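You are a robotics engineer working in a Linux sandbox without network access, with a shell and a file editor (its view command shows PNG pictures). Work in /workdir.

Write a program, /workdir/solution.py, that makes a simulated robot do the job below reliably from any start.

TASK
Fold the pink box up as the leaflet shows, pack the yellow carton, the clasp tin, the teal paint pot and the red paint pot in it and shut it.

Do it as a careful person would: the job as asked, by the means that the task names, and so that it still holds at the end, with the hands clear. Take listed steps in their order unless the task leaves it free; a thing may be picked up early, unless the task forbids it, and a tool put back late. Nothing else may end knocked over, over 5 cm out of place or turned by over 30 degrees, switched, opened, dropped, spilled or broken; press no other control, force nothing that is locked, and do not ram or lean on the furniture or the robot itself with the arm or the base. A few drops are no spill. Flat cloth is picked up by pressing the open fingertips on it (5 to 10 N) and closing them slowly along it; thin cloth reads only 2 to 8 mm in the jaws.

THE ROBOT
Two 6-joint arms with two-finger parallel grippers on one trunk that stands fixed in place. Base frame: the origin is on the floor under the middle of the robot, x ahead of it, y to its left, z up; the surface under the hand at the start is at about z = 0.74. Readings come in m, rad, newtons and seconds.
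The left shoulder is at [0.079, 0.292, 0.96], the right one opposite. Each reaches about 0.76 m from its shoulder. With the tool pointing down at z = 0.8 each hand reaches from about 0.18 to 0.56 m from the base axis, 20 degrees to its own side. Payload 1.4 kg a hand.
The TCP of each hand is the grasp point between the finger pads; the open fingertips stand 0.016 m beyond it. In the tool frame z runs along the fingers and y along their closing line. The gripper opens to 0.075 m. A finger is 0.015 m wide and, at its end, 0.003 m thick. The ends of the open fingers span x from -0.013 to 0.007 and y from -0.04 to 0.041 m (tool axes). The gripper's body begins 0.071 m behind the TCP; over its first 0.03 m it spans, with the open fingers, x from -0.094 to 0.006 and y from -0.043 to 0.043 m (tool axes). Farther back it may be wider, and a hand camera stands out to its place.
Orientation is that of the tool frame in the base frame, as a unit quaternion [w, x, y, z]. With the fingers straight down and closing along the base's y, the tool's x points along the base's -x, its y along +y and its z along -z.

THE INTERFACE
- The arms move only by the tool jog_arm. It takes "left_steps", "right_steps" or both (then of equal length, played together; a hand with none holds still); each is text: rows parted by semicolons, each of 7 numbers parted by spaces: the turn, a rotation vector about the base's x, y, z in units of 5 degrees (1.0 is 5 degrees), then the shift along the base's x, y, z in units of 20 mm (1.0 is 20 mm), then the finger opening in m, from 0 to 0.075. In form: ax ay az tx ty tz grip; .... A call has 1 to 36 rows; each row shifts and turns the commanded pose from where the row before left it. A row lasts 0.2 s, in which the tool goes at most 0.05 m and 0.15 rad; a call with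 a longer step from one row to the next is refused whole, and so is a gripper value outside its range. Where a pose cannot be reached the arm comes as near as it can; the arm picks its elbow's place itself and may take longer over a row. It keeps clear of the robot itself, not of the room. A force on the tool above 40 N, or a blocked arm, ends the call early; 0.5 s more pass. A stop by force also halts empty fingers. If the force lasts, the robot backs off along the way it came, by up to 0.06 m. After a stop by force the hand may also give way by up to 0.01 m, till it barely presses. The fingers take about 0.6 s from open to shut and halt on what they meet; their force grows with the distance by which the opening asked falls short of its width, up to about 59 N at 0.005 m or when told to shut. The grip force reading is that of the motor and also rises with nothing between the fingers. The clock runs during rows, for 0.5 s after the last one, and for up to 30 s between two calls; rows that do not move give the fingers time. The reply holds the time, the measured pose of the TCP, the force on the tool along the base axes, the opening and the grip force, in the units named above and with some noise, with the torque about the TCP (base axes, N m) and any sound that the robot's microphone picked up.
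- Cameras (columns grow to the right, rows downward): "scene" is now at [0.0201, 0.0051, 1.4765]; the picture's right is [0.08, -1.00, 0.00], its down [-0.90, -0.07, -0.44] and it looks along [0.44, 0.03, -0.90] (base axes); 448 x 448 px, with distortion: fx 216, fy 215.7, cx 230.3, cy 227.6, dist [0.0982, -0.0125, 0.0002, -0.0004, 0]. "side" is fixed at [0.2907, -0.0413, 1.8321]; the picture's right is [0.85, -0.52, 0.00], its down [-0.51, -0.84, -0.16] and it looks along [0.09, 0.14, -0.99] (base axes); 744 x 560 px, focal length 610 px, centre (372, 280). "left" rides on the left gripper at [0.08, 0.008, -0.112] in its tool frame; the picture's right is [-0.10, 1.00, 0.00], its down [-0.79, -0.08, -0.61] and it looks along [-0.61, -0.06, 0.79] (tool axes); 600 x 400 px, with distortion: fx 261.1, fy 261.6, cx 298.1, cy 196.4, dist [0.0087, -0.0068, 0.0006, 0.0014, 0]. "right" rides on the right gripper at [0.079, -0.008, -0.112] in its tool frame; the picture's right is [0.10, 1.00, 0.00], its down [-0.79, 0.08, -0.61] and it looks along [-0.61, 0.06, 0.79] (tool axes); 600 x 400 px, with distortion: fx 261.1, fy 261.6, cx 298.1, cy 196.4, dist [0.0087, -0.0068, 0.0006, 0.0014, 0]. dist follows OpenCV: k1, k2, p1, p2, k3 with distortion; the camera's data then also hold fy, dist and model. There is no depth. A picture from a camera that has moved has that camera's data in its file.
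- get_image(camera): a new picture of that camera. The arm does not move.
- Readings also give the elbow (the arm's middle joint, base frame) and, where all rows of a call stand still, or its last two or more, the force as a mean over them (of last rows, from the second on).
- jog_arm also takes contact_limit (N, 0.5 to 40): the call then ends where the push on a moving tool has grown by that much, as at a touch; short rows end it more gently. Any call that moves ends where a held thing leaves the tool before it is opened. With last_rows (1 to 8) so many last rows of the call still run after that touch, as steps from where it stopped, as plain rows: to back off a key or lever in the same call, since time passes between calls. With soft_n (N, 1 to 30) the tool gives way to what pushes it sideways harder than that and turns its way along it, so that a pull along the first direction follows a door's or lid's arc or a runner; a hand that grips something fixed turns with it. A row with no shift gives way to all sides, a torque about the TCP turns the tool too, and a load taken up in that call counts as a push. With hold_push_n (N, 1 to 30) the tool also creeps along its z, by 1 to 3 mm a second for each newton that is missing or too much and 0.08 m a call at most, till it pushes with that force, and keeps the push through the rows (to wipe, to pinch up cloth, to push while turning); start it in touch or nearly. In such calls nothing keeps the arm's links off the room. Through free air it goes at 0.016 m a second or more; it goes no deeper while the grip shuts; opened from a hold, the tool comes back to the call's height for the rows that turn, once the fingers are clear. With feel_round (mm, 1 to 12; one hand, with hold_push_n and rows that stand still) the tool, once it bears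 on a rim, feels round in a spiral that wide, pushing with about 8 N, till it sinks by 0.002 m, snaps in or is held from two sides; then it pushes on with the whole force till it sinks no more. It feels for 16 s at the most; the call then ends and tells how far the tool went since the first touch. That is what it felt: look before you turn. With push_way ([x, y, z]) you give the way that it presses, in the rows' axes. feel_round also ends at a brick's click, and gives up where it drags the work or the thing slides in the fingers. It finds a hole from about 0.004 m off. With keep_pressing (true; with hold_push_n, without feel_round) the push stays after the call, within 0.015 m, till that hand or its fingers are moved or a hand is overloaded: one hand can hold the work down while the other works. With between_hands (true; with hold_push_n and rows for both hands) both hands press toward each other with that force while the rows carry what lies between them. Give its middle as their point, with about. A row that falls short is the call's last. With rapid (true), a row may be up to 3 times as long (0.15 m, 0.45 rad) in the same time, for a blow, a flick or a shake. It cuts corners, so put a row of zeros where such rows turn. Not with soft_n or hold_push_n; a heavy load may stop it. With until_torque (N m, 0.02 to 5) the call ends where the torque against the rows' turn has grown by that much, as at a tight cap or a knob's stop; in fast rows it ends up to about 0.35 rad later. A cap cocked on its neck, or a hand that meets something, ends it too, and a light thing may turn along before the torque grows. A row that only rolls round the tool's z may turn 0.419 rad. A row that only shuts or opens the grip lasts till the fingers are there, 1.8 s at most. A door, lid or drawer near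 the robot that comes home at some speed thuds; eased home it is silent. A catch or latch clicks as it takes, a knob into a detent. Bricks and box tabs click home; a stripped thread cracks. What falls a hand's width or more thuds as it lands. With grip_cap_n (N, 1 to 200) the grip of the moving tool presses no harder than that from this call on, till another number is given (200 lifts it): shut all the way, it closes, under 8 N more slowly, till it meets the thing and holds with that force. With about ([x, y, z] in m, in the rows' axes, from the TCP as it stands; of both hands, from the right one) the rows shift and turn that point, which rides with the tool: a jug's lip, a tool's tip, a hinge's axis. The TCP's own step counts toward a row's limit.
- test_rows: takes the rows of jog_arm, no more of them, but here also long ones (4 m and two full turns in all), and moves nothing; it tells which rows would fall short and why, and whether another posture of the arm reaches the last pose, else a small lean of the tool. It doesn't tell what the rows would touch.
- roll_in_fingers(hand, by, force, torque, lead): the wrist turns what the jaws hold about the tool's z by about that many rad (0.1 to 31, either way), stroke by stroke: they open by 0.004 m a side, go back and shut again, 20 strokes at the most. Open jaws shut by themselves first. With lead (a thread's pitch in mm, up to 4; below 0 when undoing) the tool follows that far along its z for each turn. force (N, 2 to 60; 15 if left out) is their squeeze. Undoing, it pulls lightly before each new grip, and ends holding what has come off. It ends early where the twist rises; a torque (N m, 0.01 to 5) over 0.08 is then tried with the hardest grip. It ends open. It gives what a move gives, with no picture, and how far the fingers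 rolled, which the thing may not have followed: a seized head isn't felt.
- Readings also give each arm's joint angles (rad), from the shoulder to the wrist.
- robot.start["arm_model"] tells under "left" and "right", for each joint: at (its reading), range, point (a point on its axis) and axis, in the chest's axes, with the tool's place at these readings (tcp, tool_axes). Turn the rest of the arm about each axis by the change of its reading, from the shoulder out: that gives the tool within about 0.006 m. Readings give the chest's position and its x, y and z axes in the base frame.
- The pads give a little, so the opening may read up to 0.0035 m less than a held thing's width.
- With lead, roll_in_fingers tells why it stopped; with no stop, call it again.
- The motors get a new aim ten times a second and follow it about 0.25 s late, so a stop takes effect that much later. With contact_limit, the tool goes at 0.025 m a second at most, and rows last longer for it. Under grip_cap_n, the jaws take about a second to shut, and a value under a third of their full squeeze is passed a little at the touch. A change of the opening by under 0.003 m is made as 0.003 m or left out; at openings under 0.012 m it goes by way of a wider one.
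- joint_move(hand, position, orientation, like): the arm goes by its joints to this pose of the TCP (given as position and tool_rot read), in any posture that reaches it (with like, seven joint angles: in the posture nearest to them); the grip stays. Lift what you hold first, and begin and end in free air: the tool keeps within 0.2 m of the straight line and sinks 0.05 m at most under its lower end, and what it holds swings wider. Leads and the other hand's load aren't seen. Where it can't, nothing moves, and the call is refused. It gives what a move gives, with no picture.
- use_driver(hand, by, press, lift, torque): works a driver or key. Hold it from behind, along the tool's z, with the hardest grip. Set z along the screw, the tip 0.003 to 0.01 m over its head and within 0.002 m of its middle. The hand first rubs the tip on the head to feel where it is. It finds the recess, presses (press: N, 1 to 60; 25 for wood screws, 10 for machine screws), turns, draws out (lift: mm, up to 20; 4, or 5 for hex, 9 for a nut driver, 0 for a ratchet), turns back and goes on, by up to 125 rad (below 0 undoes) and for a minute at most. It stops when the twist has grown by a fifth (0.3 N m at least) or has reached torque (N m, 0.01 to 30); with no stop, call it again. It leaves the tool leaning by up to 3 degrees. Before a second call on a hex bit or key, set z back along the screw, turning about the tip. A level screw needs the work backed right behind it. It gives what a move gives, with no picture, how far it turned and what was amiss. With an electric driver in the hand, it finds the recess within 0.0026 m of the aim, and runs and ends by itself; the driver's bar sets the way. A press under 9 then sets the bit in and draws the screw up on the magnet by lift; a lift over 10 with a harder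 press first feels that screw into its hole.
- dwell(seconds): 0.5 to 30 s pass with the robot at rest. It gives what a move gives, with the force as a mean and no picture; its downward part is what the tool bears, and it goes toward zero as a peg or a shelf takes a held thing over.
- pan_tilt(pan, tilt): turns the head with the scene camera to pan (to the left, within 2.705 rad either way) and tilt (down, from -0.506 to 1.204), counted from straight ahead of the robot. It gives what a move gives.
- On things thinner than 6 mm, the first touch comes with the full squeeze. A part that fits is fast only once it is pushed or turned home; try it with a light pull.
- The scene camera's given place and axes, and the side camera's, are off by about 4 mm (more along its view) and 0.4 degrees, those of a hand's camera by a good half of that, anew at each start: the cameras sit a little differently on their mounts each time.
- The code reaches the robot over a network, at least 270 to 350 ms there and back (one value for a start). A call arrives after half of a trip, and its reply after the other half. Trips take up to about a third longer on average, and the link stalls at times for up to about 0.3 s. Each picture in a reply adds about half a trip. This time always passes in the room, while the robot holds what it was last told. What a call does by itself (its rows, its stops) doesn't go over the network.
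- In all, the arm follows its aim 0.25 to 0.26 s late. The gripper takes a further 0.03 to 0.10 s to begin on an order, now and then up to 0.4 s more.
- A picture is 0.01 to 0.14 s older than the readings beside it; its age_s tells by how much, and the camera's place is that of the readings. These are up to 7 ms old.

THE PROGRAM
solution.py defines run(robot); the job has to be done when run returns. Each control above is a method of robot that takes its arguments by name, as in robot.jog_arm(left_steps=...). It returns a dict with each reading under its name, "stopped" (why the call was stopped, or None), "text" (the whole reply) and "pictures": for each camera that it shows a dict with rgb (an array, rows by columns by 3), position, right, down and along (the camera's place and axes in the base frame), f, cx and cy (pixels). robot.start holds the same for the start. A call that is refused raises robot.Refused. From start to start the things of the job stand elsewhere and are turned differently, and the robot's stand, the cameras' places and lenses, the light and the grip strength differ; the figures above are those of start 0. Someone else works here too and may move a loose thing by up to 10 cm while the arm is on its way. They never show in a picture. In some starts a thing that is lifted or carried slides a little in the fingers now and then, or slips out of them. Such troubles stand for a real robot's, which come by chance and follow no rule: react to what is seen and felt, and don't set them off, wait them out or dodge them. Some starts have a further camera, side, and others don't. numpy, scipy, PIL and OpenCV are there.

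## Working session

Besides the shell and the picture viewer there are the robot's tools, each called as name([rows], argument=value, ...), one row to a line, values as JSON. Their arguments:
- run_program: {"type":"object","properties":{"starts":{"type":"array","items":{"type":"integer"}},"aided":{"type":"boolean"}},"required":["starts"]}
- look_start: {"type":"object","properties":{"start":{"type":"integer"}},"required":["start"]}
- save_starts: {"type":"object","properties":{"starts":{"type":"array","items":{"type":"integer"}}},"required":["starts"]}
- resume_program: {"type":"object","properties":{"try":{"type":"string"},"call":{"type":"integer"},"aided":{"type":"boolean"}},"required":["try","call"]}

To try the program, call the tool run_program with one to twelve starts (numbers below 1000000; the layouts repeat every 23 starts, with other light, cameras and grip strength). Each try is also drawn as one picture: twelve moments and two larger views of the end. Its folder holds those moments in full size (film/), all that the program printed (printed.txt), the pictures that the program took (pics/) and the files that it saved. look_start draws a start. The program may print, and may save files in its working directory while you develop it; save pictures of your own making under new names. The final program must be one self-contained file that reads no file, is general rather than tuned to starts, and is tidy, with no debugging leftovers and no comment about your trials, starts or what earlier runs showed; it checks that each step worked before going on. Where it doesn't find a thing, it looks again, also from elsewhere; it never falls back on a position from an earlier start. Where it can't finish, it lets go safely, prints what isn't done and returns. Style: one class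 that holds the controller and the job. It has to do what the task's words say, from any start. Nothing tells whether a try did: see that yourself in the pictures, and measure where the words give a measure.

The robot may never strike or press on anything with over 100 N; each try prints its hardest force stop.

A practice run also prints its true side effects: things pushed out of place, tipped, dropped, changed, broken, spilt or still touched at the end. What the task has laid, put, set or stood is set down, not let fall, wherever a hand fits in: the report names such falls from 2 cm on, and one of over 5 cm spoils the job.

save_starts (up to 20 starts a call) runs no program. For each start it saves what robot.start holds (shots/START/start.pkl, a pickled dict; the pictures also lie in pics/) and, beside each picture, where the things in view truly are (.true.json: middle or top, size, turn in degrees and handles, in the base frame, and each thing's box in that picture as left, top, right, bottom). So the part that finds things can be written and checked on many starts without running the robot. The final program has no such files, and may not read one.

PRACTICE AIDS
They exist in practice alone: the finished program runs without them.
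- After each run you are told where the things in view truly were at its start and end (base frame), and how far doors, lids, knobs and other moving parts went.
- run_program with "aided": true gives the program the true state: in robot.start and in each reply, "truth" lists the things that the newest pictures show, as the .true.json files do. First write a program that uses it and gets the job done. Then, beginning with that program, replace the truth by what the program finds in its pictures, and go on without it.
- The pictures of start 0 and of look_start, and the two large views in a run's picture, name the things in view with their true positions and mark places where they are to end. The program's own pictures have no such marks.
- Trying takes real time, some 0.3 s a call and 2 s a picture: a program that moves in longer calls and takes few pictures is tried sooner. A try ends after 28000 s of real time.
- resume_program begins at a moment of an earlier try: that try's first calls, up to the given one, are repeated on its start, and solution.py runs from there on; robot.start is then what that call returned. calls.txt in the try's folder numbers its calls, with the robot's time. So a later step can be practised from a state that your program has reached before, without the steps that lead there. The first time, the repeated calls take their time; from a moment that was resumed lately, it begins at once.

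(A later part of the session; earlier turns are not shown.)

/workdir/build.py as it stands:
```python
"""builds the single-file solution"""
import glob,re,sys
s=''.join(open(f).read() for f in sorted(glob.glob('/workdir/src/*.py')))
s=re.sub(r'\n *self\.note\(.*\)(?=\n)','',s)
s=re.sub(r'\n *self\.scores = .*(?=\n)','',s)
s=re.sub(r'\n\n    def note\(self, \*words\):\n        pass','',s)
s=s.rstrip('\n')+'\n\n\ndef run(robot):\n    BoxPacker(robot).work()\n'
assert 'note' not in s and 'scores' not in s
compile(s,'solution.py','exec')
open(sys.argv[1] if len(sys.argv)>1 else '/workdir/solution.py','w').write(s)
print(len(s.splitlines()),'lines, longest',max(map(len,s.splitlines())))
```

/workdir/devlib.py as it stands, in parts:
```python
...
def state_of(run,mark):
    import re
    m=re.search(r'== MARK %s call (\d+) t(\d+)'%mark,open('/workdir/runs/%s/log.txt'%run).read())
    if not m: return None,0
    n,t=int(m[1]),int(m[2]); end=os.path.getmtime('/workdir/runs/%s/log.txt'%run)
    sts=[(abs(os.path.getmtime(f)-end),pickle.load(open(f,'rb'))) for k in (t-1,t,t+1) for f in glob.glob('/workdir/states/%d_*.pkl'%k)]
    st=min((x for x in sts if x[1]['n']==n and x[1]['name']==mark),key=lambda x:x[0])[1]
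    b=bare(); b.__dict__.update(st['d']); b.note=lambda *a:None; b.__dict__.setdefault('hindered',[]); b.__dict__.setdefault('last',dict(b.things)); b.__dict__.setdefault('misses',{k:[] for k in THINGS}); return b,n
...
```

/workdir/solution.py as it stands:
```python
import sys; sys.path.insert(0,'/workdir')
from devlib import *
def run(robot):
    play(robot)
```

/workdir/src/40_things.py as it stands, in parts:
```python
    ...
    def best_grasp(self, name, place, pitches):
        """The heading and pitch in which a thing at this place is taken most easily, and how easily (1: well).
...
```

```bash
cd /workdir && cat src/40_things.py
```

```text
    # ------------------------------------------------------------------ the table

    @staticmethod
    def read_map(cells, points):
        index = np.round((points[..., :2] - MAP_LOW) / CELL).astype(int).clip(0, np.array(cells.shape) - 1)
        return cells[index[..., 0], index[..., 1]]

    @staticmethod
    def distance(mask):
        """For each cell of the map, how far it is from a mask."""
        return CELL * ndimage.distance_transform_edt(~mask)

    @staticmethod
    def cells():
        return np.stack(np.meshgrid(*map(np.arange, MAP_LOW, MAP_HIGH, (CELL, CELL)), indexing="ij"), -1)

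    def covered(self, outlines):
        """The cells of the map that lie under these outlines."""
        return self.paint(self.cells().shape[:2], [(outline[:, :2] - MAP_LOW) / CELL for outline in outlines]) > 0

    def bare_table(self, picture):
        """The cells that are table with nothing on it but the blank and the things found so far."""
        _, colours = self.plan_view(picture, MAP_LOW, MAP_HIGH, CELL)
        logs = cv2.GaussianBlur(np.log(colours + 8), (0, 0), 0.8)
        bare = ((np.hypot(*np.gradient(logs, axis=(0, 1))).max(-1) < 0.025)
                & (logs.mean(-1) > np.median(logs[50:120].mean(-1)) - 0.55))
        bare |= self.distance(self.footprint()) < 18
        for name, place in self.things.items():
            bare |= self.gap(name, place, self.cells()) < 34
        labels = ndimage.label(ndimage.binary_opening(bare, iterations=2))[0]
        return (labels > 0) & (np.bincount(labels.ravel())[labels] > 2500)

    def bridged(self, mask, gap):
        """A mask with its narrow gaps filled."""
        return self.distance(self.distance(mask) > gap / 2) > gap / 2

    def local(self, points):
        """u and v of points in the box's frame."""
        return np.moveaxis((points[..., :2] - self.place[:2]) @ about(EZ, self.place[2])[:2, :2], -1, 0)

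    def inside(self, place):
        return (np.abs(self.local(place)) < (86, 70)).all()

    def ground(self, points):
        """The height of what a thing stands on at these points: the table, the tray's floor or the open lid."""
        u, v = self.local(points)
        slope = np.tan(np.radians(min(self.folds["back wall"], 30)))
        return ((np.abs(u) < 86) & (-70 < v) & (v < 250)) * (CARD + slope * (v - 71.5).clip(0))

    def footprint(self):
        return self.covered(self.panels(self.place, self.folds))

    # ------------------------------------------------------------------ the things to pack

    def likeness(self, picture, name, places, margin):
        """How clearly the picture shows a thing, by its edges and its colour, at each place (x, y, turn).

        Colours are compared at `margin` to either side of its top rim and of the near part of its foot.
        """
        thing, normals = THINGS[name], polar(np.arange(0, 360, 15)).T
        rim = normals * thing.width / 2
        if thing.length != thing.width:
            half = np.array([thing.length, thing.width]) / 2
            corners, runs, normals = self.sides(half * [(1, 1), (-1, 1), (-1, -1), (1, -1)])
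            rim = np.concatenate([corners + part * runs for part in np.linspace(0.1, 0.9, 6)])
            normals = np.tile(normals, (6, 1))
        cos, sin = polar(places[:, 2:])[..., None]
        rim, normals = (cos * part + sin * part[:, ::-1] * (-1, 1) for part in (rim, normals))
        rim = rim + places[:, None, :2]
        near = ((picture["eye"][:2] - rim) * normals).sum(-1) > 0
        ground = self.ground(rim) * (self.ground(places) > 0)[:, None]

        def colours(out, z):
            points = np.dstack([rim + out * normals, ground + z])
            return np.log(self.sample(picture, self.project(picture, points)) + 8)

        def edge(inside, outside):
            step = np.linalg.norm(inside - outside, axis=-1)
            return step / (step + 0.15) * (np.minimum(inside, outside).max(-1) > 2.2)

        top = colours(-margin, thing.height)
        edges = edge(top, colours(margin, thing.height)).mean(1) + 0.5 * (
            near * edge(colours(-margin, 0), colours(margin, 0))).sum(1) / near.sum(1).clip(1)
        contrast = top - colours(margin + 6, np.where(near, 0, thing.height))
        tint = (contrast @ np.transpose(thing.tints)).min(-1).clip(-1, 1).mean(1)
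        return edges / 1.5 * tint.clip(thing.shape if "q" in picture else 0)

    def match(self, picture, name, middle, reach, finest, odds=None):
        """The place within reach of `middle` where a thing shows best, and how well.

        The search goes from coarse steps to `finest` and leaves out the places of the other things.
        """
        def grid(half, step, swing, yaw_step):
            return np.array(list(itertools.product(*(step * np.arange(-(h // step), h // step + 1) for h in half),
                                                   np.arange(-swing, swing + 1, yaw_step) if oblong else [0])))

        oblong, step = THINGS[name].length != THINGS[name].width, 4.0
        places = flat(middle) + grid(np.broadcast_to(reach, 2), 1.5 * step, 80, 20)
        if odds is not None:
            places = places[self.read_map(odds, places) > 0.4]
        for other, place in self.things.items():
            if other != name:
                places = places[self.gap(other, place, places) > 10]
        while len(places):
            score = np.concatenate([self.likeness(picture, name, part, max(step, finest))
                                    for part in np.array_split(places, len(places) // 20000 + 1)])
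            if odds is not None:
                score *= self.read_map(odds, places)
            best = np.argsort(-score)
            if step < 0.6:
                return places[best[0]], score[best[0]]
            step /= 2
            places = (places[best[:int(10 * step), None]] + grid((2 * step,) * 2, step, 4 * step, 2 * step)).reshape(-1, 3)
        return flat(middle), 0.0

    def odds(self, name):
        """How likely a thing is to be in each cell: on the table or in the box, and not where it was sought in vain."""
        cells, radius = self.cells(), THINGS[name].width / 2
        odds = (ndimage.uniform_filter(self.table.astype(float), 50, mode="nearest") / 0.6).clip(0, 1)
        odds *= np.maximum(self.distance(self.footprint()), self.distance(self.ground(cells) == 0)) > radius - 4
        for miss in self.misses[name]:
            odds[np.linalg.norm(cells - miss[:2], axis=-1) < 25] *= 0.7
        return odds

    def sighting(self, picture, name):
        """Where a picture from the head shows a thing, and how surely. Near its last place a faint showing will do."""
        odds = self.odds(name)
        found = [self.match(picture, name, (470, 0), (290, 520), 4.0, odds)]
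        for reach, trust in ((12, 0.3), (40, 0.2), (110, 0.1)) if name in self.last else ():
            place, score = self.match(picture, name, self.last[name], reach, 4.0, odds)
            found.append((place, score + trust * self.read_map(odds, place) ** 2))
        return max(found, key=lambda found: found[1])

    def find_things(self, picture):
        """Finds the things that are not packed yet in a picture from the head; tells whether all showed."""
        self.things = dict(self.packed)
        while len(self.things) < len(THINGS):
            found = {name: self.sighting(picture, name) for name in THINGS if name not in self.things}
            name = max(found, key=lambda name: found[name][1])
            self.note("head", name, *found[name])
            if found[name][1] < 0.27:
                return False
            self.things[name] = found[name][0]
        return True

    def gripping(self, name, place, pitch, lift=0.0):
        """The aim that takes a thing at a place (x, y, heading of the hand's camera from it), or is `lift` higher."""
        thing, camera = THINGS[name], flat(polar(place[2]))
        axes = about(np.cross(EZ, camera), pitch) @ np.column_stack([camera, np.cross(camera, EZ), -EZ])
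        height = self.ground(flat(place)) + max(15.5, thing.height - 11) + lift
        return Aim(flat(place, height) - axes @ PADS, axes, thing.width + 22.0, np.zeros(3))

    @staticmethod
    def gap(name, place, points):
        """How far points are from the outline of a thing, seen from above."""
        thing = THINGS[name]
        local = np.abs((points[..., :2] - place[:2]) @ about(EZ, place[2])[:2, :2])
        if thing.length == thing.width:
            return np.linalg.norm(local, axis=-1) - thing.width / 2
        beyond = local - (thing.length / 2, thing.width / 2)
        return np.linalg.norm(beyond.clip(0), axis=-1) + beyond.max(-1).clip(None, 0)

    def raised_card(self):
        """Points on the edges of the box that stand above the table."""
        points = self.carried(self.frames(self.place, self.folds), *self.rims[:2])
        return points[points[:, 2] > 6]

    @staticmethod
    def over_card(points, card):
        """How far points stay over or beside raised card."""
        apart = points[:, None] - card
        return np.maximum(np.hypot(apart[..., 0], apart[..., 1]), apart[..., 2]).min(initial=99) - 4

    def clearance(self, hand, aim, card=np.zeros((0, 3)), but=None):
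        """How far the gripper stays from the robot, truly and as it is read, from raised card and from all things but one."""
        corners = GRIPPER + (0, aim.grip / 2, FINGER_END)
        corners = np.vstack([corners, corners * (1, -1, 1)])
        tcp, axes, _ = self.forward(hand, self.joints(hand, aim))
        points = aim.tcp + corners @ aim.axes.T
        x, y, z = np.vstack([points, tcp + corners @ axes.T]).T
        gaps = [x - TRUNK_FRONT + 3 * (z - TRUNK_TOP).clip(0), np.hypot(x - 60, np.abs(y) - 300) - SHOULDER_RADIUS]
        gaps += [np.maximum(self.gap(name, place, points), points[:, 2] - THINGS[name].height)
                 for name, place in self.things.items() if name != but]
        return min(np.concatenate(gaps).min(), self.over_card(points, card))

    def best_grasp(self, name, place, pitches):
        """The heading and pitch in which a thing at this place is taken most easily, and how easily (1: well).

        The card must not hide it from the hand's camera, and a grasp that was hindered before counts less.
        """
        thing, hand, card = THINGS[name], THINGS[name].hand, self.raised_card()
        home = np.degrees(np.arctan2(300 * SIDE[hand] - place[1], 60 - place[0]))
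        top, grasps = flat(place, self.ground(place) + thing.height), []
        for heading in place[2] + np.arange(0, 360, 15 if thing.length == thing.width else 180):
            for pitch in pitches:
                low, high = (self.gripping(name, flat(place, heading), pitch, lift) for lift in (0, 55))
                sight = np.linspace(top, high.tcp + high.axes @ self.mount[hand][0], 30)
                room = min(self.clearance(hand, low, card, name), self.over_card(sight, card))
                ease = min(1, self.slack(hand, low) / 0.15, self.slack(hand, high) / 0.15, room / 15)
                ease -= 0.5 * sum(np.linalg.norm(at[:2] - place[:2]) < 15 and abs(wrap(heading - at[2])) < 20
                                  and abs(pitch - tried) < 10 for at, tried in self.hindered)
                grasps.append((ease - abs(pitch - 22) / 200 - abs(wrap(heading - home)) / 900, wrap(heading), pitch, ease))
        return max(grasps)[1:]

    def seek_things(self):
        """Looks for the things from the head, and again with the head turned if one does not show."""
        if not any(self.find_things(self.overview(pan)) for pan in (0, -0.4, 0.4)):
            raise Stuck("not all of the things can be seen")

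    def spy(self, name, hover):
        """Looks for a thing from an aim near its place; gives how far off that it is, or None if it does not show."""
        hand, expected = THINGS[name].hand, self.things[name]
        self.travel({hand: hover}, over=60 if np.linalg.norm(hover.tcp - self.aim[hand].tcp) < 40 else 125)
        self.settle(hand, within=1.5)
        picture = self.shoot(hand)
        place, score = max(self.match(picture, name, expected, 18, 1.3),
                           self.match(picture, name, expected, 80, 1.3, self.table * self.odds(name)),
                           key=lambda found: found[1])
        moved = np.linalg.norm(place[:2] - expected[:2])
        self.note("seen", name, place, score, moved)
        if score < (0.35 if moved < 12 else 0.53):
            self.misses[name].append(expected)
            return None
        self.things[name] = self.last[name] = place
        return moved

    def grip(self, name, place, pitch):
        """Comes down on a thing and shuts the fingers on it; lets go again if they do not hold it."""
        hand, aim = THINGS[name].hand, self.gripping(name, place, pitch)
        if not self.go(hand, aim._replace(tcp=aim.tcp + 36 * EZ), aim, speed=80):
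            self.hindered.append((place, pitch))
        elif self.go(hand, aim._replace(grip=0), grip_cap_n=18) and self.holds(name):
            self.things[name] = place
            return True
        elif self.opening(hand) < 10:
            self.misses[name].append(place)
        self.release(hand, aim.grip)
        return False

    def take(self, name, pitches):
        """Closes in on a thing till two looks agree, and grips it. Gives the pitch, or None if that failed."""
        thing, hand = THINGS[name], THINGS[name].hand
        self.park(OTHER[hand])
        for look in range(5):
            heading, pitch, ease = self.best_grasp(name, self.things[name], pitches)
            grasp = flat(self.things[name], heading)
            try:
                moved = self.spy(name, self.viewpoint(hand, grasp, 240) if ease < 0
                                 else self.gripping(name, grasp, pitch, 45 if look else 60))
            except Stuck:
                self.hindered.append((grasp, pitch))
                raise
            if moved is None:
                break
            place = self.things[name]
            place[2] = heading + (wrap(place[2] - heading, 180) if thing.length != thing.width else 0)
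            if look and moved < 3:
                if ease < 0:
                    self.draw_clear(name)
                elif self.grip(name, place, pitch):
                    return pitch
                break
        self.seek_things()
        return None

    def room(self, name, taken):
        """For each cell, how far a thing could reach out there on bare table, off the taken cells and the other things."""
        return np.min([self.distance(taken) - 22, self.distance(~self.table) - 12,
                       *(self.gap(other, place, self.cells()) - 30 for other, place in self.things.items() if other != name)], 0)

    def draw_clear(self, name):
        """Draws a thing that cannot be gripped where it stands by its top, into the open and towards the hand's best reach."""
        thing, hand, place = THINGS[name], THINGS[name].hand, self.things[name]
        top = flat(place, self.ground(place) + thing.height)
        goals = top + [flat(50 * polar(angle)) for angle in range(0, 360, 15)]
        short = (thing.length / 2 - self.read_map(self.room(name, self.footprint()), goals)).clip(0)
        goal = goals[np.argmin(np.linalg.norm(goals[:, :2] - (400, 250 * SIDE[hand]), axis=1) + 3 * short)]
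        across_arm = unit(np.cross(EZ, top - (60, 300 * SIDE[hand], 0)))
        axes = self.stance(hand, across_arm, pitch=min(33, self.pitch_for(top)))
        self.press({hand: (top, axes)}, 7)
        self.go(hand, self.tip_at(goal, axes, force=3.5 * unit(goal - top) - 7 * EZ), speed=40)
        self.let_go(hand)
        self.last[name] = flat(goal, place[2])

    def holds(self, name):
        return abs(self.opening(THINGS[name].hand) + 1 - THINGS[name].width) < 4

    def bring(self, name, pitch, goal, beside=np.zeros(3)):
        """Carries the gripped thing low over what is in the way and down to its goal; tells whether it got there."""
        hand, card = THINGS[name].hand, self.raised_card()
        tcp, axes = self.true_pose(hand)
        start = flat(tcp + axes @ PADS, np.degrees(np.arctan2(axes[1, 0], axes[0, 0])))
        base = np.array([60, 300 * SIDE[hand]])
        homes = [np.degrees(np.arctan2(*(base - place[:2])[::-1])) for place in (start, goal)]
        swing = wrap(homes[1] - homes[0]) + wrap(goal[2] - homes[1]) - wrap(start[2] - homes[0])
        parts = np.linspace(0, 1, 3 + int(np.linalg.norm(goal[:2] - start[:2]) / 25 + abs(swing) / 20))
        places = start + parts[:, None] * (*(goal + beside - start)[:2], swing)
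        heights = [max(30, self.ground(place) + 6, card[self.gap(name, place, card) < 35, 2].max(initial=0),
                       *(THINGS[other].height for other in self.things if other != name)) + 11 for place in places]
        aims = [self.gripping(name, place, pitch, height - self.ground(place))._replace(grip=0)
                for place, height in zip(places, heights)]
        if not (self.go(hand, *aims, speed=140, laden=True) and self.holds(name)):
            return False
        self.settle(hand, within=1.2)
        down = self.gripping(name, goal, pitch)._replace(grip=0)
        aims = [down._replace(tcp=down.tcp + shift) for shift in (beside + 14 * EZ, 7 * EZ, 0)]
        if not (self.go(hand, *aims, speed=60, laden=True) and self.holds(name) and self.error(hand) < 8):
            return False
        self.settle(hand, within=1.5)
        return True

    def put(self, name, pitch, goal, beside=np.zeros(3)):
        """Sets the gripped thing down at its goal, or else where it came from; tells whether it got to its goal.

        A thing that has slipped out of the fingers is sought under the hand first.
        """
        thing = THINGS[name]
        done = self.bring(name, pitch, goal, beside)
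        if not done and self.holds(name):
            self.bring(name, pitch, self.things[name])
        self.things[name] = self.last[name] = goal if done else flat(self.tip(thing.hand), goal[2])
        self.release(thing.hand, thing.width + 9)
        if not done:
            self.seek_things()
        return done

    def stations(self):
        return [np.add(station.place, (0, self.lane, 0)) for station in STATIONS.values()]

    def swept(self):
        """The cells that the box and the hands beside it pass over during the whole job."""
        strokes = [self.place]
        while len(strokes) < 8:
            strokes.append(self.next_stroke(strokes[-1]))
        outlines = []
        for start, end in zip(strokes, strokes[1:]):
            for part in np.linspace(0, 1, 7):
                outlines += self.panels(self.on_stroke(start, end, part), {})
        places = self.stations()
        for start, end, station in zip([places[0], *places], places, STATIONS.values()):
            outlines += [panel for place in np.linspace(start, end, 13) for panel in self.panels(place, station.folds)]
            left, right, near, far = station.room
            outlines.append(flat(end) + np.array([(left, near, 0), (right, near, 0), (right, far, 0), (left, far, 0)])
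                            @ about(EZ, end[2]).T)
        return self.covered(outlines)

    def choose_lane(self):
        """Puts the work in the middle of the free stretch of the table, as far as both hands reach there."""
        free = self.table[55:105].all(0)
        labels = ndimage.label(free)[0]
        widest = np.flatnonzero(labels == np.bincount(labels[free]).argmax())
        self.lane = float(np.clip(MAP_LOW[1] + CELL * widest.mean() + 30, -35, 40))

    def spare_place(self, name, pitch, swept):
        """The nearest place off the box's way, on bare table, from which a thing is easy to take again."""
        thing, cells, room = THINGS[name], self.cells(), self.room(name, swept)
        reach = np.linalg.norm(cells - (60, 300 * SIDE[thing.hand]), axis=-1)
        cost = (np.linalg.norm(cells - self.things[name][:2], axis=-1) + 3 * (reach - 480).clip(0)
                + 3 * (290 - reach).clip(0) + 1e3 * (SIDE[thing.hand] * (cells[..., 1] - self.lane) < 0)
                + 8 * (thing.length / 2 + 10 - room).clip(0))
        cost[room < thing.width / 2] = np.inf
        for index in np.argsort(cost[::3, ::3], axis=None)[:300]:
            place = flat(cells[::3, ::3].reshape(-1, 2)[index], 0)
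            heading, _, ease = self.best_grasp(name, place, (pitch,))
            if ease > 0.5 and self.best_grasp(name, place, PACKING_PITCHES)[2] > 0.7:
                return flat(place, heading)
        raise Stuck(f"there is no room to put the {name} aside")

    def put_aside(self, name, swept):
        pitch = self.take(name, ALL_PITCHES)
        if pitch is not None:
            self.put(name, pitch, self.spare_place(name, pitch, swept))

    def clear_the_way(self):
        """Puts those things aside that the box or the hands would meet."""
        swept = self.swept()
        for _ in range(12):
            in_way = [name for name, place in self.things.items() if self.gap(name, place, self.cells()[swept]).min() < 12]
            if not in_way:
                return
            self.put_aside(min(in_way, key=lambda name: (THINGS[name].hand, -THINGS[name].length)), swept)
        raise Stuck("the table could not be cleared for the box")

    def slot(self, name):
        """The place and heading that a thing is to have in the box."""
        u, v, heading = THINGS[name].slot
        return flat(self.spot(u, v), self.place[2] + heading)

    def pack(self, name):
        """Sets a thing in its place in the box."""
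        for _ in range(8):
            if self.best_grasp(name, self.things[name], PACKING_PITCHES)[2] < 0.4:
                if self.inside(self.things[name]):
                    self.packed[name] = self.things[name]
                    return
                self.put_aside(name, self.footprint())
                continue
            self.look(0, 0)
            pitch = self.take(name, PACKING_PITCHES)
            if pitch is not None and self.put(name, pitch, self.slot(name), self.way(THINGS[name].beside, 0)):
                self.packed[name] = self.slot(name)
                return
        raise Stuck(f"the {name} could not be put into the box")
```

```bash
cd /workdir && cat src/50_job.py && cat devlib.py
```

```text
    # ------------------------------------------------------------------ the job

    def survey(self):
        """Finds the blank and the things, and calibrates the hands on the blank."""
        for pan in 0, -0.3, 0.3:
            if self.find_box(self.overview(pan)) and self.calibrate():
                break
        else:
            raise Stuck("the blank cannot be seen")
        picture = self.overview()
        self.table = self.bare_table(picture)
        if not self.find_things(picture):
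            self.seek_things()
        self.last = dict(self.things)
        self.table = self.bridged(self.bare_table(picture), 36)
        self.choose_lane()

    def showing(self, picture):
        """How clearly a picture shows each packed thing at its place in the box."""
        return {name: self.match(picture, name, place, 13, 1.3)[1] for name, place in self.packed.items()}

    def pack_all(self):
        """Packs the things; those that then do not show in the box from either of two places are sought again."""
        for _ in range(3):
            self.seek_things()
            for name in THINGS:
                if name not in self.packed:
                    self.pack(name)
            missing = list(THINGS)
            for v in 30, -30:
                scores = self.showing(self.look(0, v))
                self.note("showing", scores)
                missing = [name for name in missing if scores[name] < THINGS[name].faint]
                if not missing:
                    return
            for name in missing:
                self.misses[name].append(self.packed.pop(name))
        raise Stuck("the things would not stay in the box")

    def close(self):
        """Shuts the lid; it stays down by itself only with its flap inside the front wall."""
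        if self.folds["back wall"] > 30:
            self.look(0, 0, "back wall", "lid", guesses=(SHUT, AJAR))
        self.folds.update(AJAR)
        self.swing_lid("right")
        self.tuck_flap("left")
        picture = self.look(0, 0, "back wall", "lid", guesses=(SHUT, AJAR))
        self.note("showing", self.showing(picture))
        if self.folds["back wall"] + self.folds["lid"] < 170 or np.mean(list(self.showing(picture).values())) > 0.45:
            raise Stuck("the lid did not stay shut")

    def steps(self):
        return {"finding the blank and the things": self.survey, "clearing the way": self.clear_the_way,
                "laying the blank straight": self.lay_blank, "raising the side walls": self.fold_sides,
                "turning the ears in": self.fold_ears, "making the front wall": self.fold_front,
                "folding the wings": self.fold_wings, "folding the flap": self.fold_flap,
                "packing the things": self.pack_all, "shutting the lid": self.close}

    def withdraw(self):
        """Lets go of everything and takes the hands out of the way."""
        for hand in SIDE:
            with suppress(Stuck, self.robot.Refused):
                self.sync(hand)
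                self.release(hand, min(75.0, self.opening(hand) + 20))
        for hand in SIDE:
            with suppress(Stuck, self.robot.Refused):
                self.park(hand)

    def attempt(self, step):
        """Does a step, and begins it afresh if it gets stuck; tells whether it was done."""
        for _ in range(3):
            try:
                step()
                return True
            except (Stuck, self.robot.Refused, ValueError) as trouble:
                print("Trouble:", trouble)
                self.withdraw()
        return False

    def work(self):
        left = list(itertools.dropwhile(lambda step: self.attempt(step[1]), self.steps().items()))
        self.withdraw()
        print("Not done: " + ", ".join(name for name, _ in left) if left else "The box is folded, packed and shut.")

    def note(self, *words):
        pass
"""development wrapper: builds box.py from src/, counts calls, prints truth, saves/restores state"""
import glob,pickle,os,sys,numpy as np,cv2,time,importlib.util
from PIL import Image
np.set_printoptions(precision=1,suppress=True,linewidth=220)
SRC=''.join(open(f).read() for f in sorted(glob.glob('/workdir/src/*.py')))
import types,linecache
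box=types.ModuleType('box'); sys.modules['box']=box
linecache.cache['box.py']=(len(SRC),None,SRC.splitlines(True),'box.py')
exec(compile(SRC,'box.py','exec'),box.__dict__)
from box import *
AB={'left side':'LS','right side':'RS','left front ear':'LFE','right front ear':'RFE','left back ear':'LBE','right back ear':'RBE','front wall':'FW','wall top':'WT','inner wall':'IW','back wall':'BW','lid':'LID','left wing':'LW','right wing':'RW','flap':'FL'}
_LOG=[None]
def log(*a):
    if _LOG[0] is None: _LOG[0]=open('log.txt','w')
    print(*a,file=_LOG[0],flush=True)
class Proxy:
    watch=False
    def __init__(s,robot): s.r=robot; s.start=robot.start; s.n=0; s.T={}; s.Refused=robot.Refused; s.note(robot.start); s.t=robot.start['t']; s.said=None
    def note(s,r):
        t=r.get('truth') or []
        s.fresh=t['things'] if isinstance(t,dict) else t
        for x in s.fresh:
            o=s.T.get(x['name'])
            if o and s.watch and x['name'] in list(THINGS)+['pink box'] and np.linalg.norm(np.subtract(o['centre'],x['centre']))>0.02: log('   !! #%d %s moved %s -> %s'%(s.n,x['name'],o['centre'],x['centre']))
        for x in s.fresh: s.T[x['name'].replace('pink box ','').replace('lid wing','wing').replace('lid flap','flap')]=x
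    def __getattr__(s,k):
        def f(**kw):
            r=getattr(s.r,k)(**kw); s.n+=1; s.note(r); s.t=r.get('t',s.t); s.last=r
            ex=[l for l in r['text'].split('\n') if l and not l.startswith(('t:','left_','right_','chest','head','left joints','right joints','stops so far'))]
            if ex and k!='get_image': log('   >> #%d'%s.n,' | '.join(ex)[:260])
            return r
        return f
class Dev(BoxPacker):
    def __init__(s,robot):
        p=Proxy(robot); s.log=[]; s.said={}; s.clicks=0
        if robot.start['t']>0.5:
            q=np.r_[robot.start['left_joint angles'],robot.start['right_joint angles']]
            fs=glob.glob('/workdir/states/%d_*.pkl'%round(robot.start['t']))+glob.glob('/workdir/states/%d_*.pkl'%(round(robot.start['t'])-1))
            d,f=min((np.abs(pickle.load(open(f,'rb'))['q']-q).max()-1e-12*os.path.getmtime(f),f) for f in fs)
            st=pickle.load(open(f,'rb')); s.__dict__.update(st['d']); p.n=st['n']; p.T={**st['T'],**p.T}; p.start=dict(robot.start,pictures=st['pics'])
            s.__dict__.setdefault('hindered',[]); s.__dict__.setdefault('last',dict(s.things)); s.__dict__.setdefault('misses',{k:[] for k in THINGS}); s.packed={k:s.things[k] for k in s.packed}; s.robot=p; s.reading=robot.start; s.rims=s.borders(); log('resumed',st['name'],'#',p.n,'dq %.4f'%d)
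        else: super().__init__(p)
    def mark(s,name):
        s.said={}
        s.reading=s.robot.dwell(seconds=0.5)
        d={k:v for k,v in s.__dict__.items() if k not in('robot','reading','log','said')}
        pics={k:dict(v,rgb=np.broadcast_to(np.uint8(0),v['rgb'].shape)) for k,v in s.robot.start['pictures'].items()}
        pickle.dump(dict(d=d,n=s.robot.n,name=name,T=s.robot.T,pics=pics,q=np.r_[s.reading['left_joint angles'],s.reading['right_joint angles']]),open('/workdir/states/%d_%d.pkl'%(round(s.reading['t']),time.time_ns()),'wb'))
        log('== MARK',name,'call',s.robot.n,'t%.0f'%s.robot.t,s.tr())
    def tr(s):
        now={x['name'] for x in s.robot.fresh}; T=s.robot.T
        o=' '.join('%s=%.0f'%(a,T[k]['now']) for k,a in AB.items() if k in T and T[k]['name'] in now and abs(T[k]['now']-s.said.get(k,0))>1.5)
        s.said.update({k:T[k]['now'] for k in AB if k in T and abs(T[k]['now']-s.said.get(k,0))>1.5})
        b=T.get('pink box')
        return o+(' | %.0f %.0f %.0f y%.0f t%s'%(*np.array(b['centre'])*1e3-ORIGIN,b['yaw'],b['tilt']) if b and 'pink box' in now else '')
    fine=()
    def move(s,paths,*a,**k):
        f=sys._getframe(1)
        while f.f_code.co_name in('go','insist'): f=f.f_back
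        if f.f_code.co_name in s.fine and max(map(len,paths.values()))>1 and len(paths)==1:
            (h,aims),=paths.items()
            return all(s.move({h:[a]},**k) for i,a in enumerate(aims) if i==0 or a is not aims[i-1])
        ok=super().move(paths,*a,**k)
        names=[]; f=sys._getframe(1)
        while f and f.f_code.co_filename=='box.py': names.append('%s'%f.f_code.co_name); f=f.f_back
        names=[n for n in names if n not in('go','insist')]
        s.show(*paths,tag='<'.join(names[:3])+('' if ok else ' STOP'))
        return ok
    def note(s,*w):
        if w[0]=='head' and w[3]>0.6: return
        log('   note',*[np.round(x,2) if isinstance(x,float) else ' '.join('%.2f'%v for v in x.values()) if isinstance(x,dict) else x for x in w],*(['T',tplace(s,w[1])] if len(w)>1 and isinstance(w[1],str) and w[1] in s.robot.T and 'yaw' in s.robot.T[w[1]] else []))
    def measure(s,picture,names):
        ok=super().measure(picture,names); T=s.robot.T
        log('   LOOK #%d'%s.robot.n,'share %.2f'%ok,s.place,*(['err',s.place-tplace(s,'pink box')] if 'pink box' in T else []),' '.join('%s %.0f/%s'%(AB[k],s.folds[k],'%.0f'%T[k]['now'] if k in T else '?') for k in names))
        return ok
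    def withdraw(s):
        import traceback
        if sys.exc_info()[0]: log('   TROUBLE #%d'%s.robot.n,repr(sys.exc_info()[1]),[x.name for x in traceback.extract_tb(sys.exc_info()[2])])
        super().withdraw()
    def loc(s,p): return about(EZ,-s.place[2])@(p-flat(s.place))
    def show(s,*hands,tag='',finger=None):
        o=[]
        for h in hands:
            o.append('%s tip %s err %s F %s w%.0f'%(h[0],s.loc(s.tip(h,finger)),about(EZ,-s.place[2])@(s.true_pose(h)[0]-s.aim[h].tcp),np.round(about(EZ,-s.place[2])@s.reading[h+'_contact_force']).astype(int),s.opening(h)))
        log('#%d t%.0f %s'%(s.robot.n,s.robot.t,tag),*o,s.tr())
    def draw(s,picture,place,folds):
        im=picture['rgb'].copy(); _,_,px,_,lone=s.edges(picture,s.frames(place,folds))
        for u,l in zip(px,lone): cv2.circle(im,tuple(int(round(v)) for v in u),1,(0,200,0) if l else (0,0,255),-1)
        return im
    def shoot(s,camera):
        p=super().shoot(camera); s.last_pic=None
        pickle.dump(dict(pic={k:v for k,v in p.items() if k!='smooth'},place=s.place,folds=s.folds,T=s.robot.T,fresh=[x['name'] for x in s.robot.fresh],cam=camera,aim=s.aim),open('shot_%03d.pkl'%s.robot.n,'wb'))
        return p
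def loadshot(f):
    d=pickle.load(open(f,'rb')); d['pic']['smooth']=cv2.GaussianBlur(d['pic']['rgb'].astype(np.float32),(0,0),0.7); return d
def bare():
    b=Dev.__new__(Dev); b.place=np.zeros(3); b.folds=dict.fromkeys(PANELS,0.0); b.rims=b.borders(); b.things={}; return b
def sheet(ims,cols=3,out='/workdir/v/m.png',scale=1):
    ims=[cv2.resize(i,(600,int(i.shape[0]*600/i.shape[1]))) if i.shape[1]!=600 else i for i in ims]; h=max(i.shape[0] for i in ims)
    ims=[np.pad(i,((0,h-i.shape[0]),(0,0),(0,0))) for i in ims]; ims+=[ims[0]*0]*(-len(ims)%cols)
    im=np.vstack([np.hstack(ims[i:i+cols]) for i in range(0,len(ims),cols)])
    Image.fromarray(cv2.resize(im,None,fx=scale,fy=scale,interpolation=cv2.INTER_AREA)).save(out)
def relocate(d,name,hand,to):
    """dev only: move an item by truth"""
    t=d.robot.T[name]; p=np.array(t['centre'])*1e3-ORIGIN; h=t['size'][2]*1e3; w=t['size'][1]*1e3
    base=np.array([60,300*SIDE[hand],0]); rad=unit(flat(p-base)); pitch=np.clip((np.linalg.norm(flat(p-base))-440)/5,0,38)
    out=about(EZ,t['yaw'])@EY if 'carton' in name else np.cross(EZ,rad)
    R=d.stance(hand,out,0,pitch); a=d.tip_at(flat(p,5),R,min(75,w+24))
    if pitch>5: a=a._replace(tcp=flat(p,max(h/2,17)))
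    d.travel({hand:a._replace(tcp=a.tcp+30*EZ)}); d.settle(hand,within=2); d.go(hand,a,speed=80)
    g=a._replace(grip=0); d.go(hand,g,grip_cap_n=15); w2=d.opening(hand)
    to=flat(to,a.tcp[2]); b=g._replace(tcp=to+1*EZ,axes=d.stance(hand,EY,0,pitch))
    d.travel({hand:b._replace(tcp=to+12*EZ)},over=80); d.go(hand,b,speed=40); d.go(hand,b._replace(grip=min(75,w+20)),grip_cap_n=200); d.let_go(hand)
    print(name,'w %.1f'%w2,'->',d.robot.T[name]['centre'],d.robot.T[name]['tilt'])
def lk(d,hand,u,v,folds,**k):
    n=d.look(hand,u,v,folds,**k); print('look',n,d.place,{AB[k]:round(d.folds[k]) for k in folds},'T:',d.tr())
P0=np.array([[104,7,-145],[105,-20,-146],[82,-20,-133],[-2,15,-59],[3,-53,-62],[3,53,-62],[-88,52,-87],[-94,-55,-80],[6,-59,-114],[6,59,-114],[-69,47,-148],[-94,-55,-120],[0,0,0]],float)
def margin(aim,hand='right'):
    P=P0.copy(); P[4:10,1]+=np.sign(P[4:10,1])*aim.grip/75*17
    if hand=='left': P[:,1]*=-1
    W=aim.tcp+(P+(0,0,16))@aim.axes.T
    return (W[:,0]-157+np.clip(W[:,2]-124,0,None)*3).min()
def state(pat):
    st=pickle.load(open(sorted(glob.glob('/workdir/states/%s_*.pkl'%pat))[-1],'rb')); b=bare(); b.__dict__.update(st['d']); return b

def tplace(d,name):
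    t=d.robot.T[name]; return np.array([t['centre'][0]*1e3,t['centre'][1]*1e3,t['yaw']])

def play(robot,first=None,last=None,fine=()):
    import traceback
    d=Dev(robot); d.robot.watch=False; out=[]; d.fine=fine
    steps=list(d.steps().values()); names=[f.__name__ for f in steps]
    k=names.index(first) if first else (names.index(d.done)+1 if hasattr(d,'done') else 0)
    try:
        for f in steps[k:names.index(last)+1 if last else None]:
            n0=d.robot.n
            if not d.attempt(f): raise Stuck('gave up')
            d.done=f.__name__; d.mark(f.__name__); out.append('%s#%d'%(f.__name__,d.robot.n))
        if not last: d.withdraw()
    except Exception as e:
        log(traceback.format_exc()); out.append('FAIL#%d %s: %r'%(d.robot.n,f.__name__,e))
    print(*out,'t%.0f'%d.robot.t)
    return d

def state_of(run,mark):
    import re
    m=re.search(r'== MARK %s call (\d+) t(\d+)'%mark,open('/workdir/runs/%s/log.txt'%run).read())
    if not m: return None,0
    n,t=int(m[1]),int(m[2]); end=os.path.getmtime('/workdir/runs/%s/log.txt'%run)
    sts=[(abs(os.path.getmtime(f)-end),pickle.load(open(f,'rb'))) for k in (t-1,t,t+1) for f in glob.glob('/workdir/states/%d_*.pkl'%k)]
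    st=min((x for x in sts if x[1]['n']==n and x[1]['name']==mark),key=lambda x:x[0])[1]
    b=bare(); b.__dict__.update(st['d']); b.note=lambda *a:None; b.__dict__.setdefault('hindered',[]); b.__dict__.setdefault('last',dict(b.things)); b.__dict__.setdefault('misses',{k:[] for k in THINGS}); return b,n
def shots(run,cam=None,after=0):
    for f in sorted(glob.glob('/workdir/runs/%s/shot_*.pkl'%run),key=lambda f:int(f.split('_')[-1][:-4])):
        n=int(f.split('_')[-1][:-4])
        if n>after:
            d=loadshot(f)
            if cam in (None,d['cam']): yield n,d
```

```bash
cd /workdir && sed -i "s/ and 'scores' not in s/ and 'self.scores' not in s/" build.py && python build.py /tmp/s.py && awk 'length>125{print FILENAME": "FNR": "length}' src/*.py; cat src/00_head.py
```

```text
1749 lines, longest 129
src/40_things.py: 176: 126
src/40_things.py: 270: 129
src/40_things.py: 273: 127
"""Folds the pink mailer box, packs the four things of the kit into it and shuts it.

Lengths are in mm, angles of the card in degrees, joint angles in rad. The world frame is the
robot's base frame lifted to the table top. The box has a frame of its own in the middle of its
floor: u runs across it, v towards the lid.
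"""
import itertools
import re
from collections import namedtuple
from contextlib import suppress
from functools import partial

import cv2
import numpy as np
from scipy import ndimage
from scipy.optimize import least_squares
from scipy.spatial.transform import Rotation

EX, EY, EZ = np.eye(3)
ORIGIN = 740.0 * EZ
SIDE = {"left": 1, "right": -1}
OTHER = {"left": "right", "right": "left"}

# The arms.
JOINT_RANGE = np.array([[-2.58, 2.58], [-1.536, 2.059], [0.035, 3.054],
                        [-1.536, 1.536], [0.035, 3.107], [-2.059, 2.059]])
JOINT_STIFFNESS = 1e3 * np.array([320, 350, 350, 17, 16.5, 10])
JOINT_FRICTION = 1e-3 * np.array([0.7, 1.5, 1.5, 4.5, 4.5, 5.0])
UPPER_ARM, FOREARM, WRIST, ELBOW_KINK = 264.0, 252.24, 74.0, 0.24017
WRIST_TO_TCP = np.array([44.0, 0.0, 166.3])
# How far the fingers reach beyond the TCP, and where their pads hold a thing (tool axes).
FINGER_END, PADS = 16.0, (-3, 0, 7)
# What a hand is to do: where its TCP is to be, its tool axes, its opening and the force that it is to exert.
Aim = namedtuple("Aim", "tcp axes grip force")
# A jog row, with the aim, the commanded pose and the joints' last directions that it leaves, and the aims to come.
Row = namedtuple("Row", "text aim pose heading rest")
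# Spread of an arm's errors: joint zeros, place of the shoulder, place and turn of its camera.
ARM_SPREAD = np.array([.015, .015, .015, .07, .04, .04, 25, 10, 10, 2, 2, 2, .005, .005, .005])

# Corners of a gripper from the middle of its fingertips: x, y outside the finger, z (tool axes).
GRIPPER = np.array([(7, 3, 0), (-13, 3, 0), (6, 12, -28), (-40, 12, -28), (6, 33, -62), (-94, 33, -80),
                    (6, 38, -114), (-94, 38, -120), (82, -10, -128), (114, -10, -148)])
TRUNK_FRONT, TRUNK_TOP, SHOULDER_RADIUS = 157.0, 124.0, 75.0

# The things to pack: the hand that takes each, its size, the sums of log red, green and blue by which it
# stands out from the table, how far its shape alone counts from near, how clearly it has to show in the
# box, its place and heading there, and how far beside that place it comes down. The lid's wings need
# the room along the side walls.
Thing = namedtuple("Thing", "hand length width height tints shape faint slot beside")
THINGS = {
    "yellow carton": Thing("right", 85, 48, 26, [(3, 3, -3)], 0.6, 0.32, (27, 20, 0), 0),
    "clasp tin": Thing("right", 50, 50, 22, [(3, 3, 3)], 1.0, 0.42, (-41, 20, 0), -6),
    "teal paint pot": Thing("left", 34, 34, 32, [(-4, 4, 0), (-4, -2, 6)], 0.5, 0.4, (-32, -29, -90), 0),
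    "red paint pot": Thing("left", 34, 34, 32, [(4, -4, 0), (6, 10, -16)], 0.5, 0.27, (32, -29, -90), 0),
}
PACKING_PITCHES = (16, 24, 32)
ALL_PITCHES = (-24, -16, -8, 0, 8, 16, 24, 32, 41, 50)

# The map of the table, and how far out the trunk hides the table from the head.
CELL, MAP_LOW, MAP_HIGH, HIDDEN = 4.0, (150, -620), (860, 620), 200.0

# The blank: each panel with its parent, a point of its crease, the way out from it, its corners.
CARD = 2.5
Panel = namedtuple("Panel", "parent crease out corners")


def across(near_width, near, far_width, far):
    """Corners of a panel that lies across the middle line of the blank."""
    return [(-near_width, near), (near_width, near), (far_width, far), (-far_width, far)]


PANELS = {
    "floor": Panel(None, (0, 0), (0, 1), across(86.5, -71.5, 86.5, 71.5)),
    "front wall": Panel("floor", (0, -71.5), (0, -1), across(87.5, -71.5, 87.5, -116.6)),
    "wall top": Panel("front wall", (0, -116.6), (0, -1), across(84, -116.6, 84, -123.4)),
    "inner wall": Panel("wall top", (0, -123.4), (0, -1), across(84, -123.4, 81.5, -167)),
    "back wall": Panel("floor", (0, 71.5), (0, 1), across(87.5, 71.5, 87.5, 116.6)),
    "lid": Panel("back wall", (0, 116.6), (0, 1), across(82, 116.6, 82, 250)),
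    "flap": Panel("lid", (0, 250), (0, 1), across(77, 250, 66, 288)),
}
for _name, _parent, _crease, _out, _corners in [
        ("side", "floor", (86.5, 0), (1, 0), [(86.5, -68.2), (132, -68.2), (132, 68.2), (86.5, 68.2)]),
        ("front ear", "{} side", (110, -68.2), (0, -1),
         [(89.5, -68.2), (130, -68.2), (130, -106), (120, -127), (89.5, -127)]),
        ("back ear", "{} side", (110, 68.2), (0, 1),
         [(89.5, 68.2), (130, 68.2), (130, 101), (120, 121.5), (89.5, 121.5)]),
        ("wing", "lid", (82, 183), (1, 0),
         [(82, 123.5), (94, 127.5), (104, 138), (119.5, 165), (119.5, 229), (82, 244.4)]),
        ("tab", "inner wall", (48, -167), (0, -1), [(31, -167), (64.5, -167), (64, -170), (31.5, -170)])]:
    for _hand, _side in SIDE.items():
        _flip = np.array([-_side, 1])
        PANELS[f"{_hand} {_name}"] = Panel(_parent.format(_hand), _crease * _flip, _out * _flip, _corners * _flip)

SIDES_UP = {f"{hand} {name}": angle for hand in SIDE for name, angle in (("side", 90), ("front ear", 90), ("back ear", 88))}
TRAY = {**SIDES_UP, "front wall": 90, "wall top": 81, "inner wall": 99}
SPRUNG = {"front wall": 48, "wall top": 54, "inner wall": 55}
SHUT, AJAR = {"back wall": 88, "lid": 93, "flap": 86}, {"back wall": 45, "lid": 42, "flap": 55}

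# Where the box stands for each part of the work (x, y from the lane, turn), how far it is folded when
# it gets there, and the room that the hands need beside it (from and to in u, from and to in v).
Station = namedtuple("Station", "place folds room")
STATIONS = {
    "sides": Station((372, 0, -90), {}, (-215, 215, -5, 90)),
    "front": Station((414, 0, -45), SIDES_UP, (-60, 25, -250, 0)),
    "wings": Station((350, 0, -90), TRAY, (-220, 220, 180, 270)),
    "lid": Station((400, 60, -180), TRAY, (-80, 5, 0, 390)),
}
PIVOT = 60.0
# Points near the blank's rim by which it is drawn over the table.
HOLDS = [(0, -140), (0, 266)] + [(side * u, v) for side in (1, -1) for u, v in
                                 ((108, -95), (108, 0), (108, 92), (98, 195), (55, -140), (45, 266), (50, 0), (50, 150))]


class Stuck(Exception):
    """The job cannot go on."""


def turn(vector):
    """Rotation matrix of a rotation vector."""
    return cv2.Rodrigues(np.asarray(vector, float))[0]


def turn_of(matrix):
    """Rotation vector of a rotation matrix."""
    return Rotation.from_matrix(matrix).as_rotvec()


def about(axis, degrees):
    return turn(np.asarray(axis) * np.radians(degrees))


def unit(vectors):
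    return vectors / np.maximum(np.linalg.norm(vectors, axis=-1, keepdims=True), 1e-9)


def flat(point, z=0.0):
    """The point over or under the given one at height z."""
    return np.array([point[0], point[1], z], float)


def polar(degrees):
    return np.array([np.cos(np.radians(degrees)), np.sin(np.radians(degrees))])


def wrap(degrees, period=360):
    return (degrees + period / 2) % period - period / 2
```

```bash
cd /workdir && cat > chk1.py <<'E'
from devlib import *
import time
for run,mark,name,pl in (('083_start104','survey','yellow carton',None),('083_start102','fold_flap','teal paint pot',(209.5,247.5)),('083_start103','fold_flap','clasp tin',(508,-186))):
    b,n=state_of(run,mark)
    print(run,n,{k:v for k,v in b.things.items()})
    name=[k for k in THINGS if name.split()[-1] in k and name.split()[0] in k][0] if name not in THINGS else name
    p=b.things[name].copy()
    if pl: p[:2]=pl
    if run.endswith('104'): p[:2]=(268,-169)
    for P in (PACKING_PITCHES,ALL_PITCHES):
        t=time.process_time(); print(name,p,b.best_grasp(name,p,P),'%.1fs'%(time.process_time()-t))
E
python chk1.py
```

```text
083_start104 44 {'yellow carton': array([ 293., -222.,    3.]), 'red paint pot': array([410.5, 205.5,   0. ]), 'teal paint pot': array([386.5, 348. ,   0. ]), 'clasp tin': array([ 270.5, -102.5,    0. ])}
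yellow carton [ 268. -169.    3.] (np.float64(-177.0), 16, np.float64(-2.818194929758897)) 0.0s
yellow carton [ 268. -169.    3.] (np.float64(-177.0), 8, np.float64(0.24988311181260864)) 0.0s
083_start102 355 {'yellow carton': array([ 558., -260., -180.]), 'red paint pot': array([324.5, 335.5,   0. ]), 'teal paint pot': array([215.5, 247. ,   0. ]), 'clasp tin': array([ 330., -248., -165.])}
teal paint pot [209.5 247.5   0. ] (np.float64(75.0), 32, np.float64(-1.1096051952999355)) 0.1s
teal paint pot [209.5 247.5   0. ] (np.float64(-150.0), -24, np.float64(0.8961364997887292)) 0.3s
083_start103 363 {'clasp tin': array([ 546., -320., -180.]), 'teal paint pot': array([253.5, 202.5,   0. ]), 'red paint pot': array([438., 232., 165.]), 'yellow carton': array([ 330., -404., -180.])}
clasp tin [ 508. -186. -180.] (np.float64(-135.0), 16, np.float64(-0.008440976129707482)) 0.1s
clasp tin [ 508. -186. -180.] (np.float64(-165.0), 0, np.float64(0.3304723030322255)) 0.3s
```

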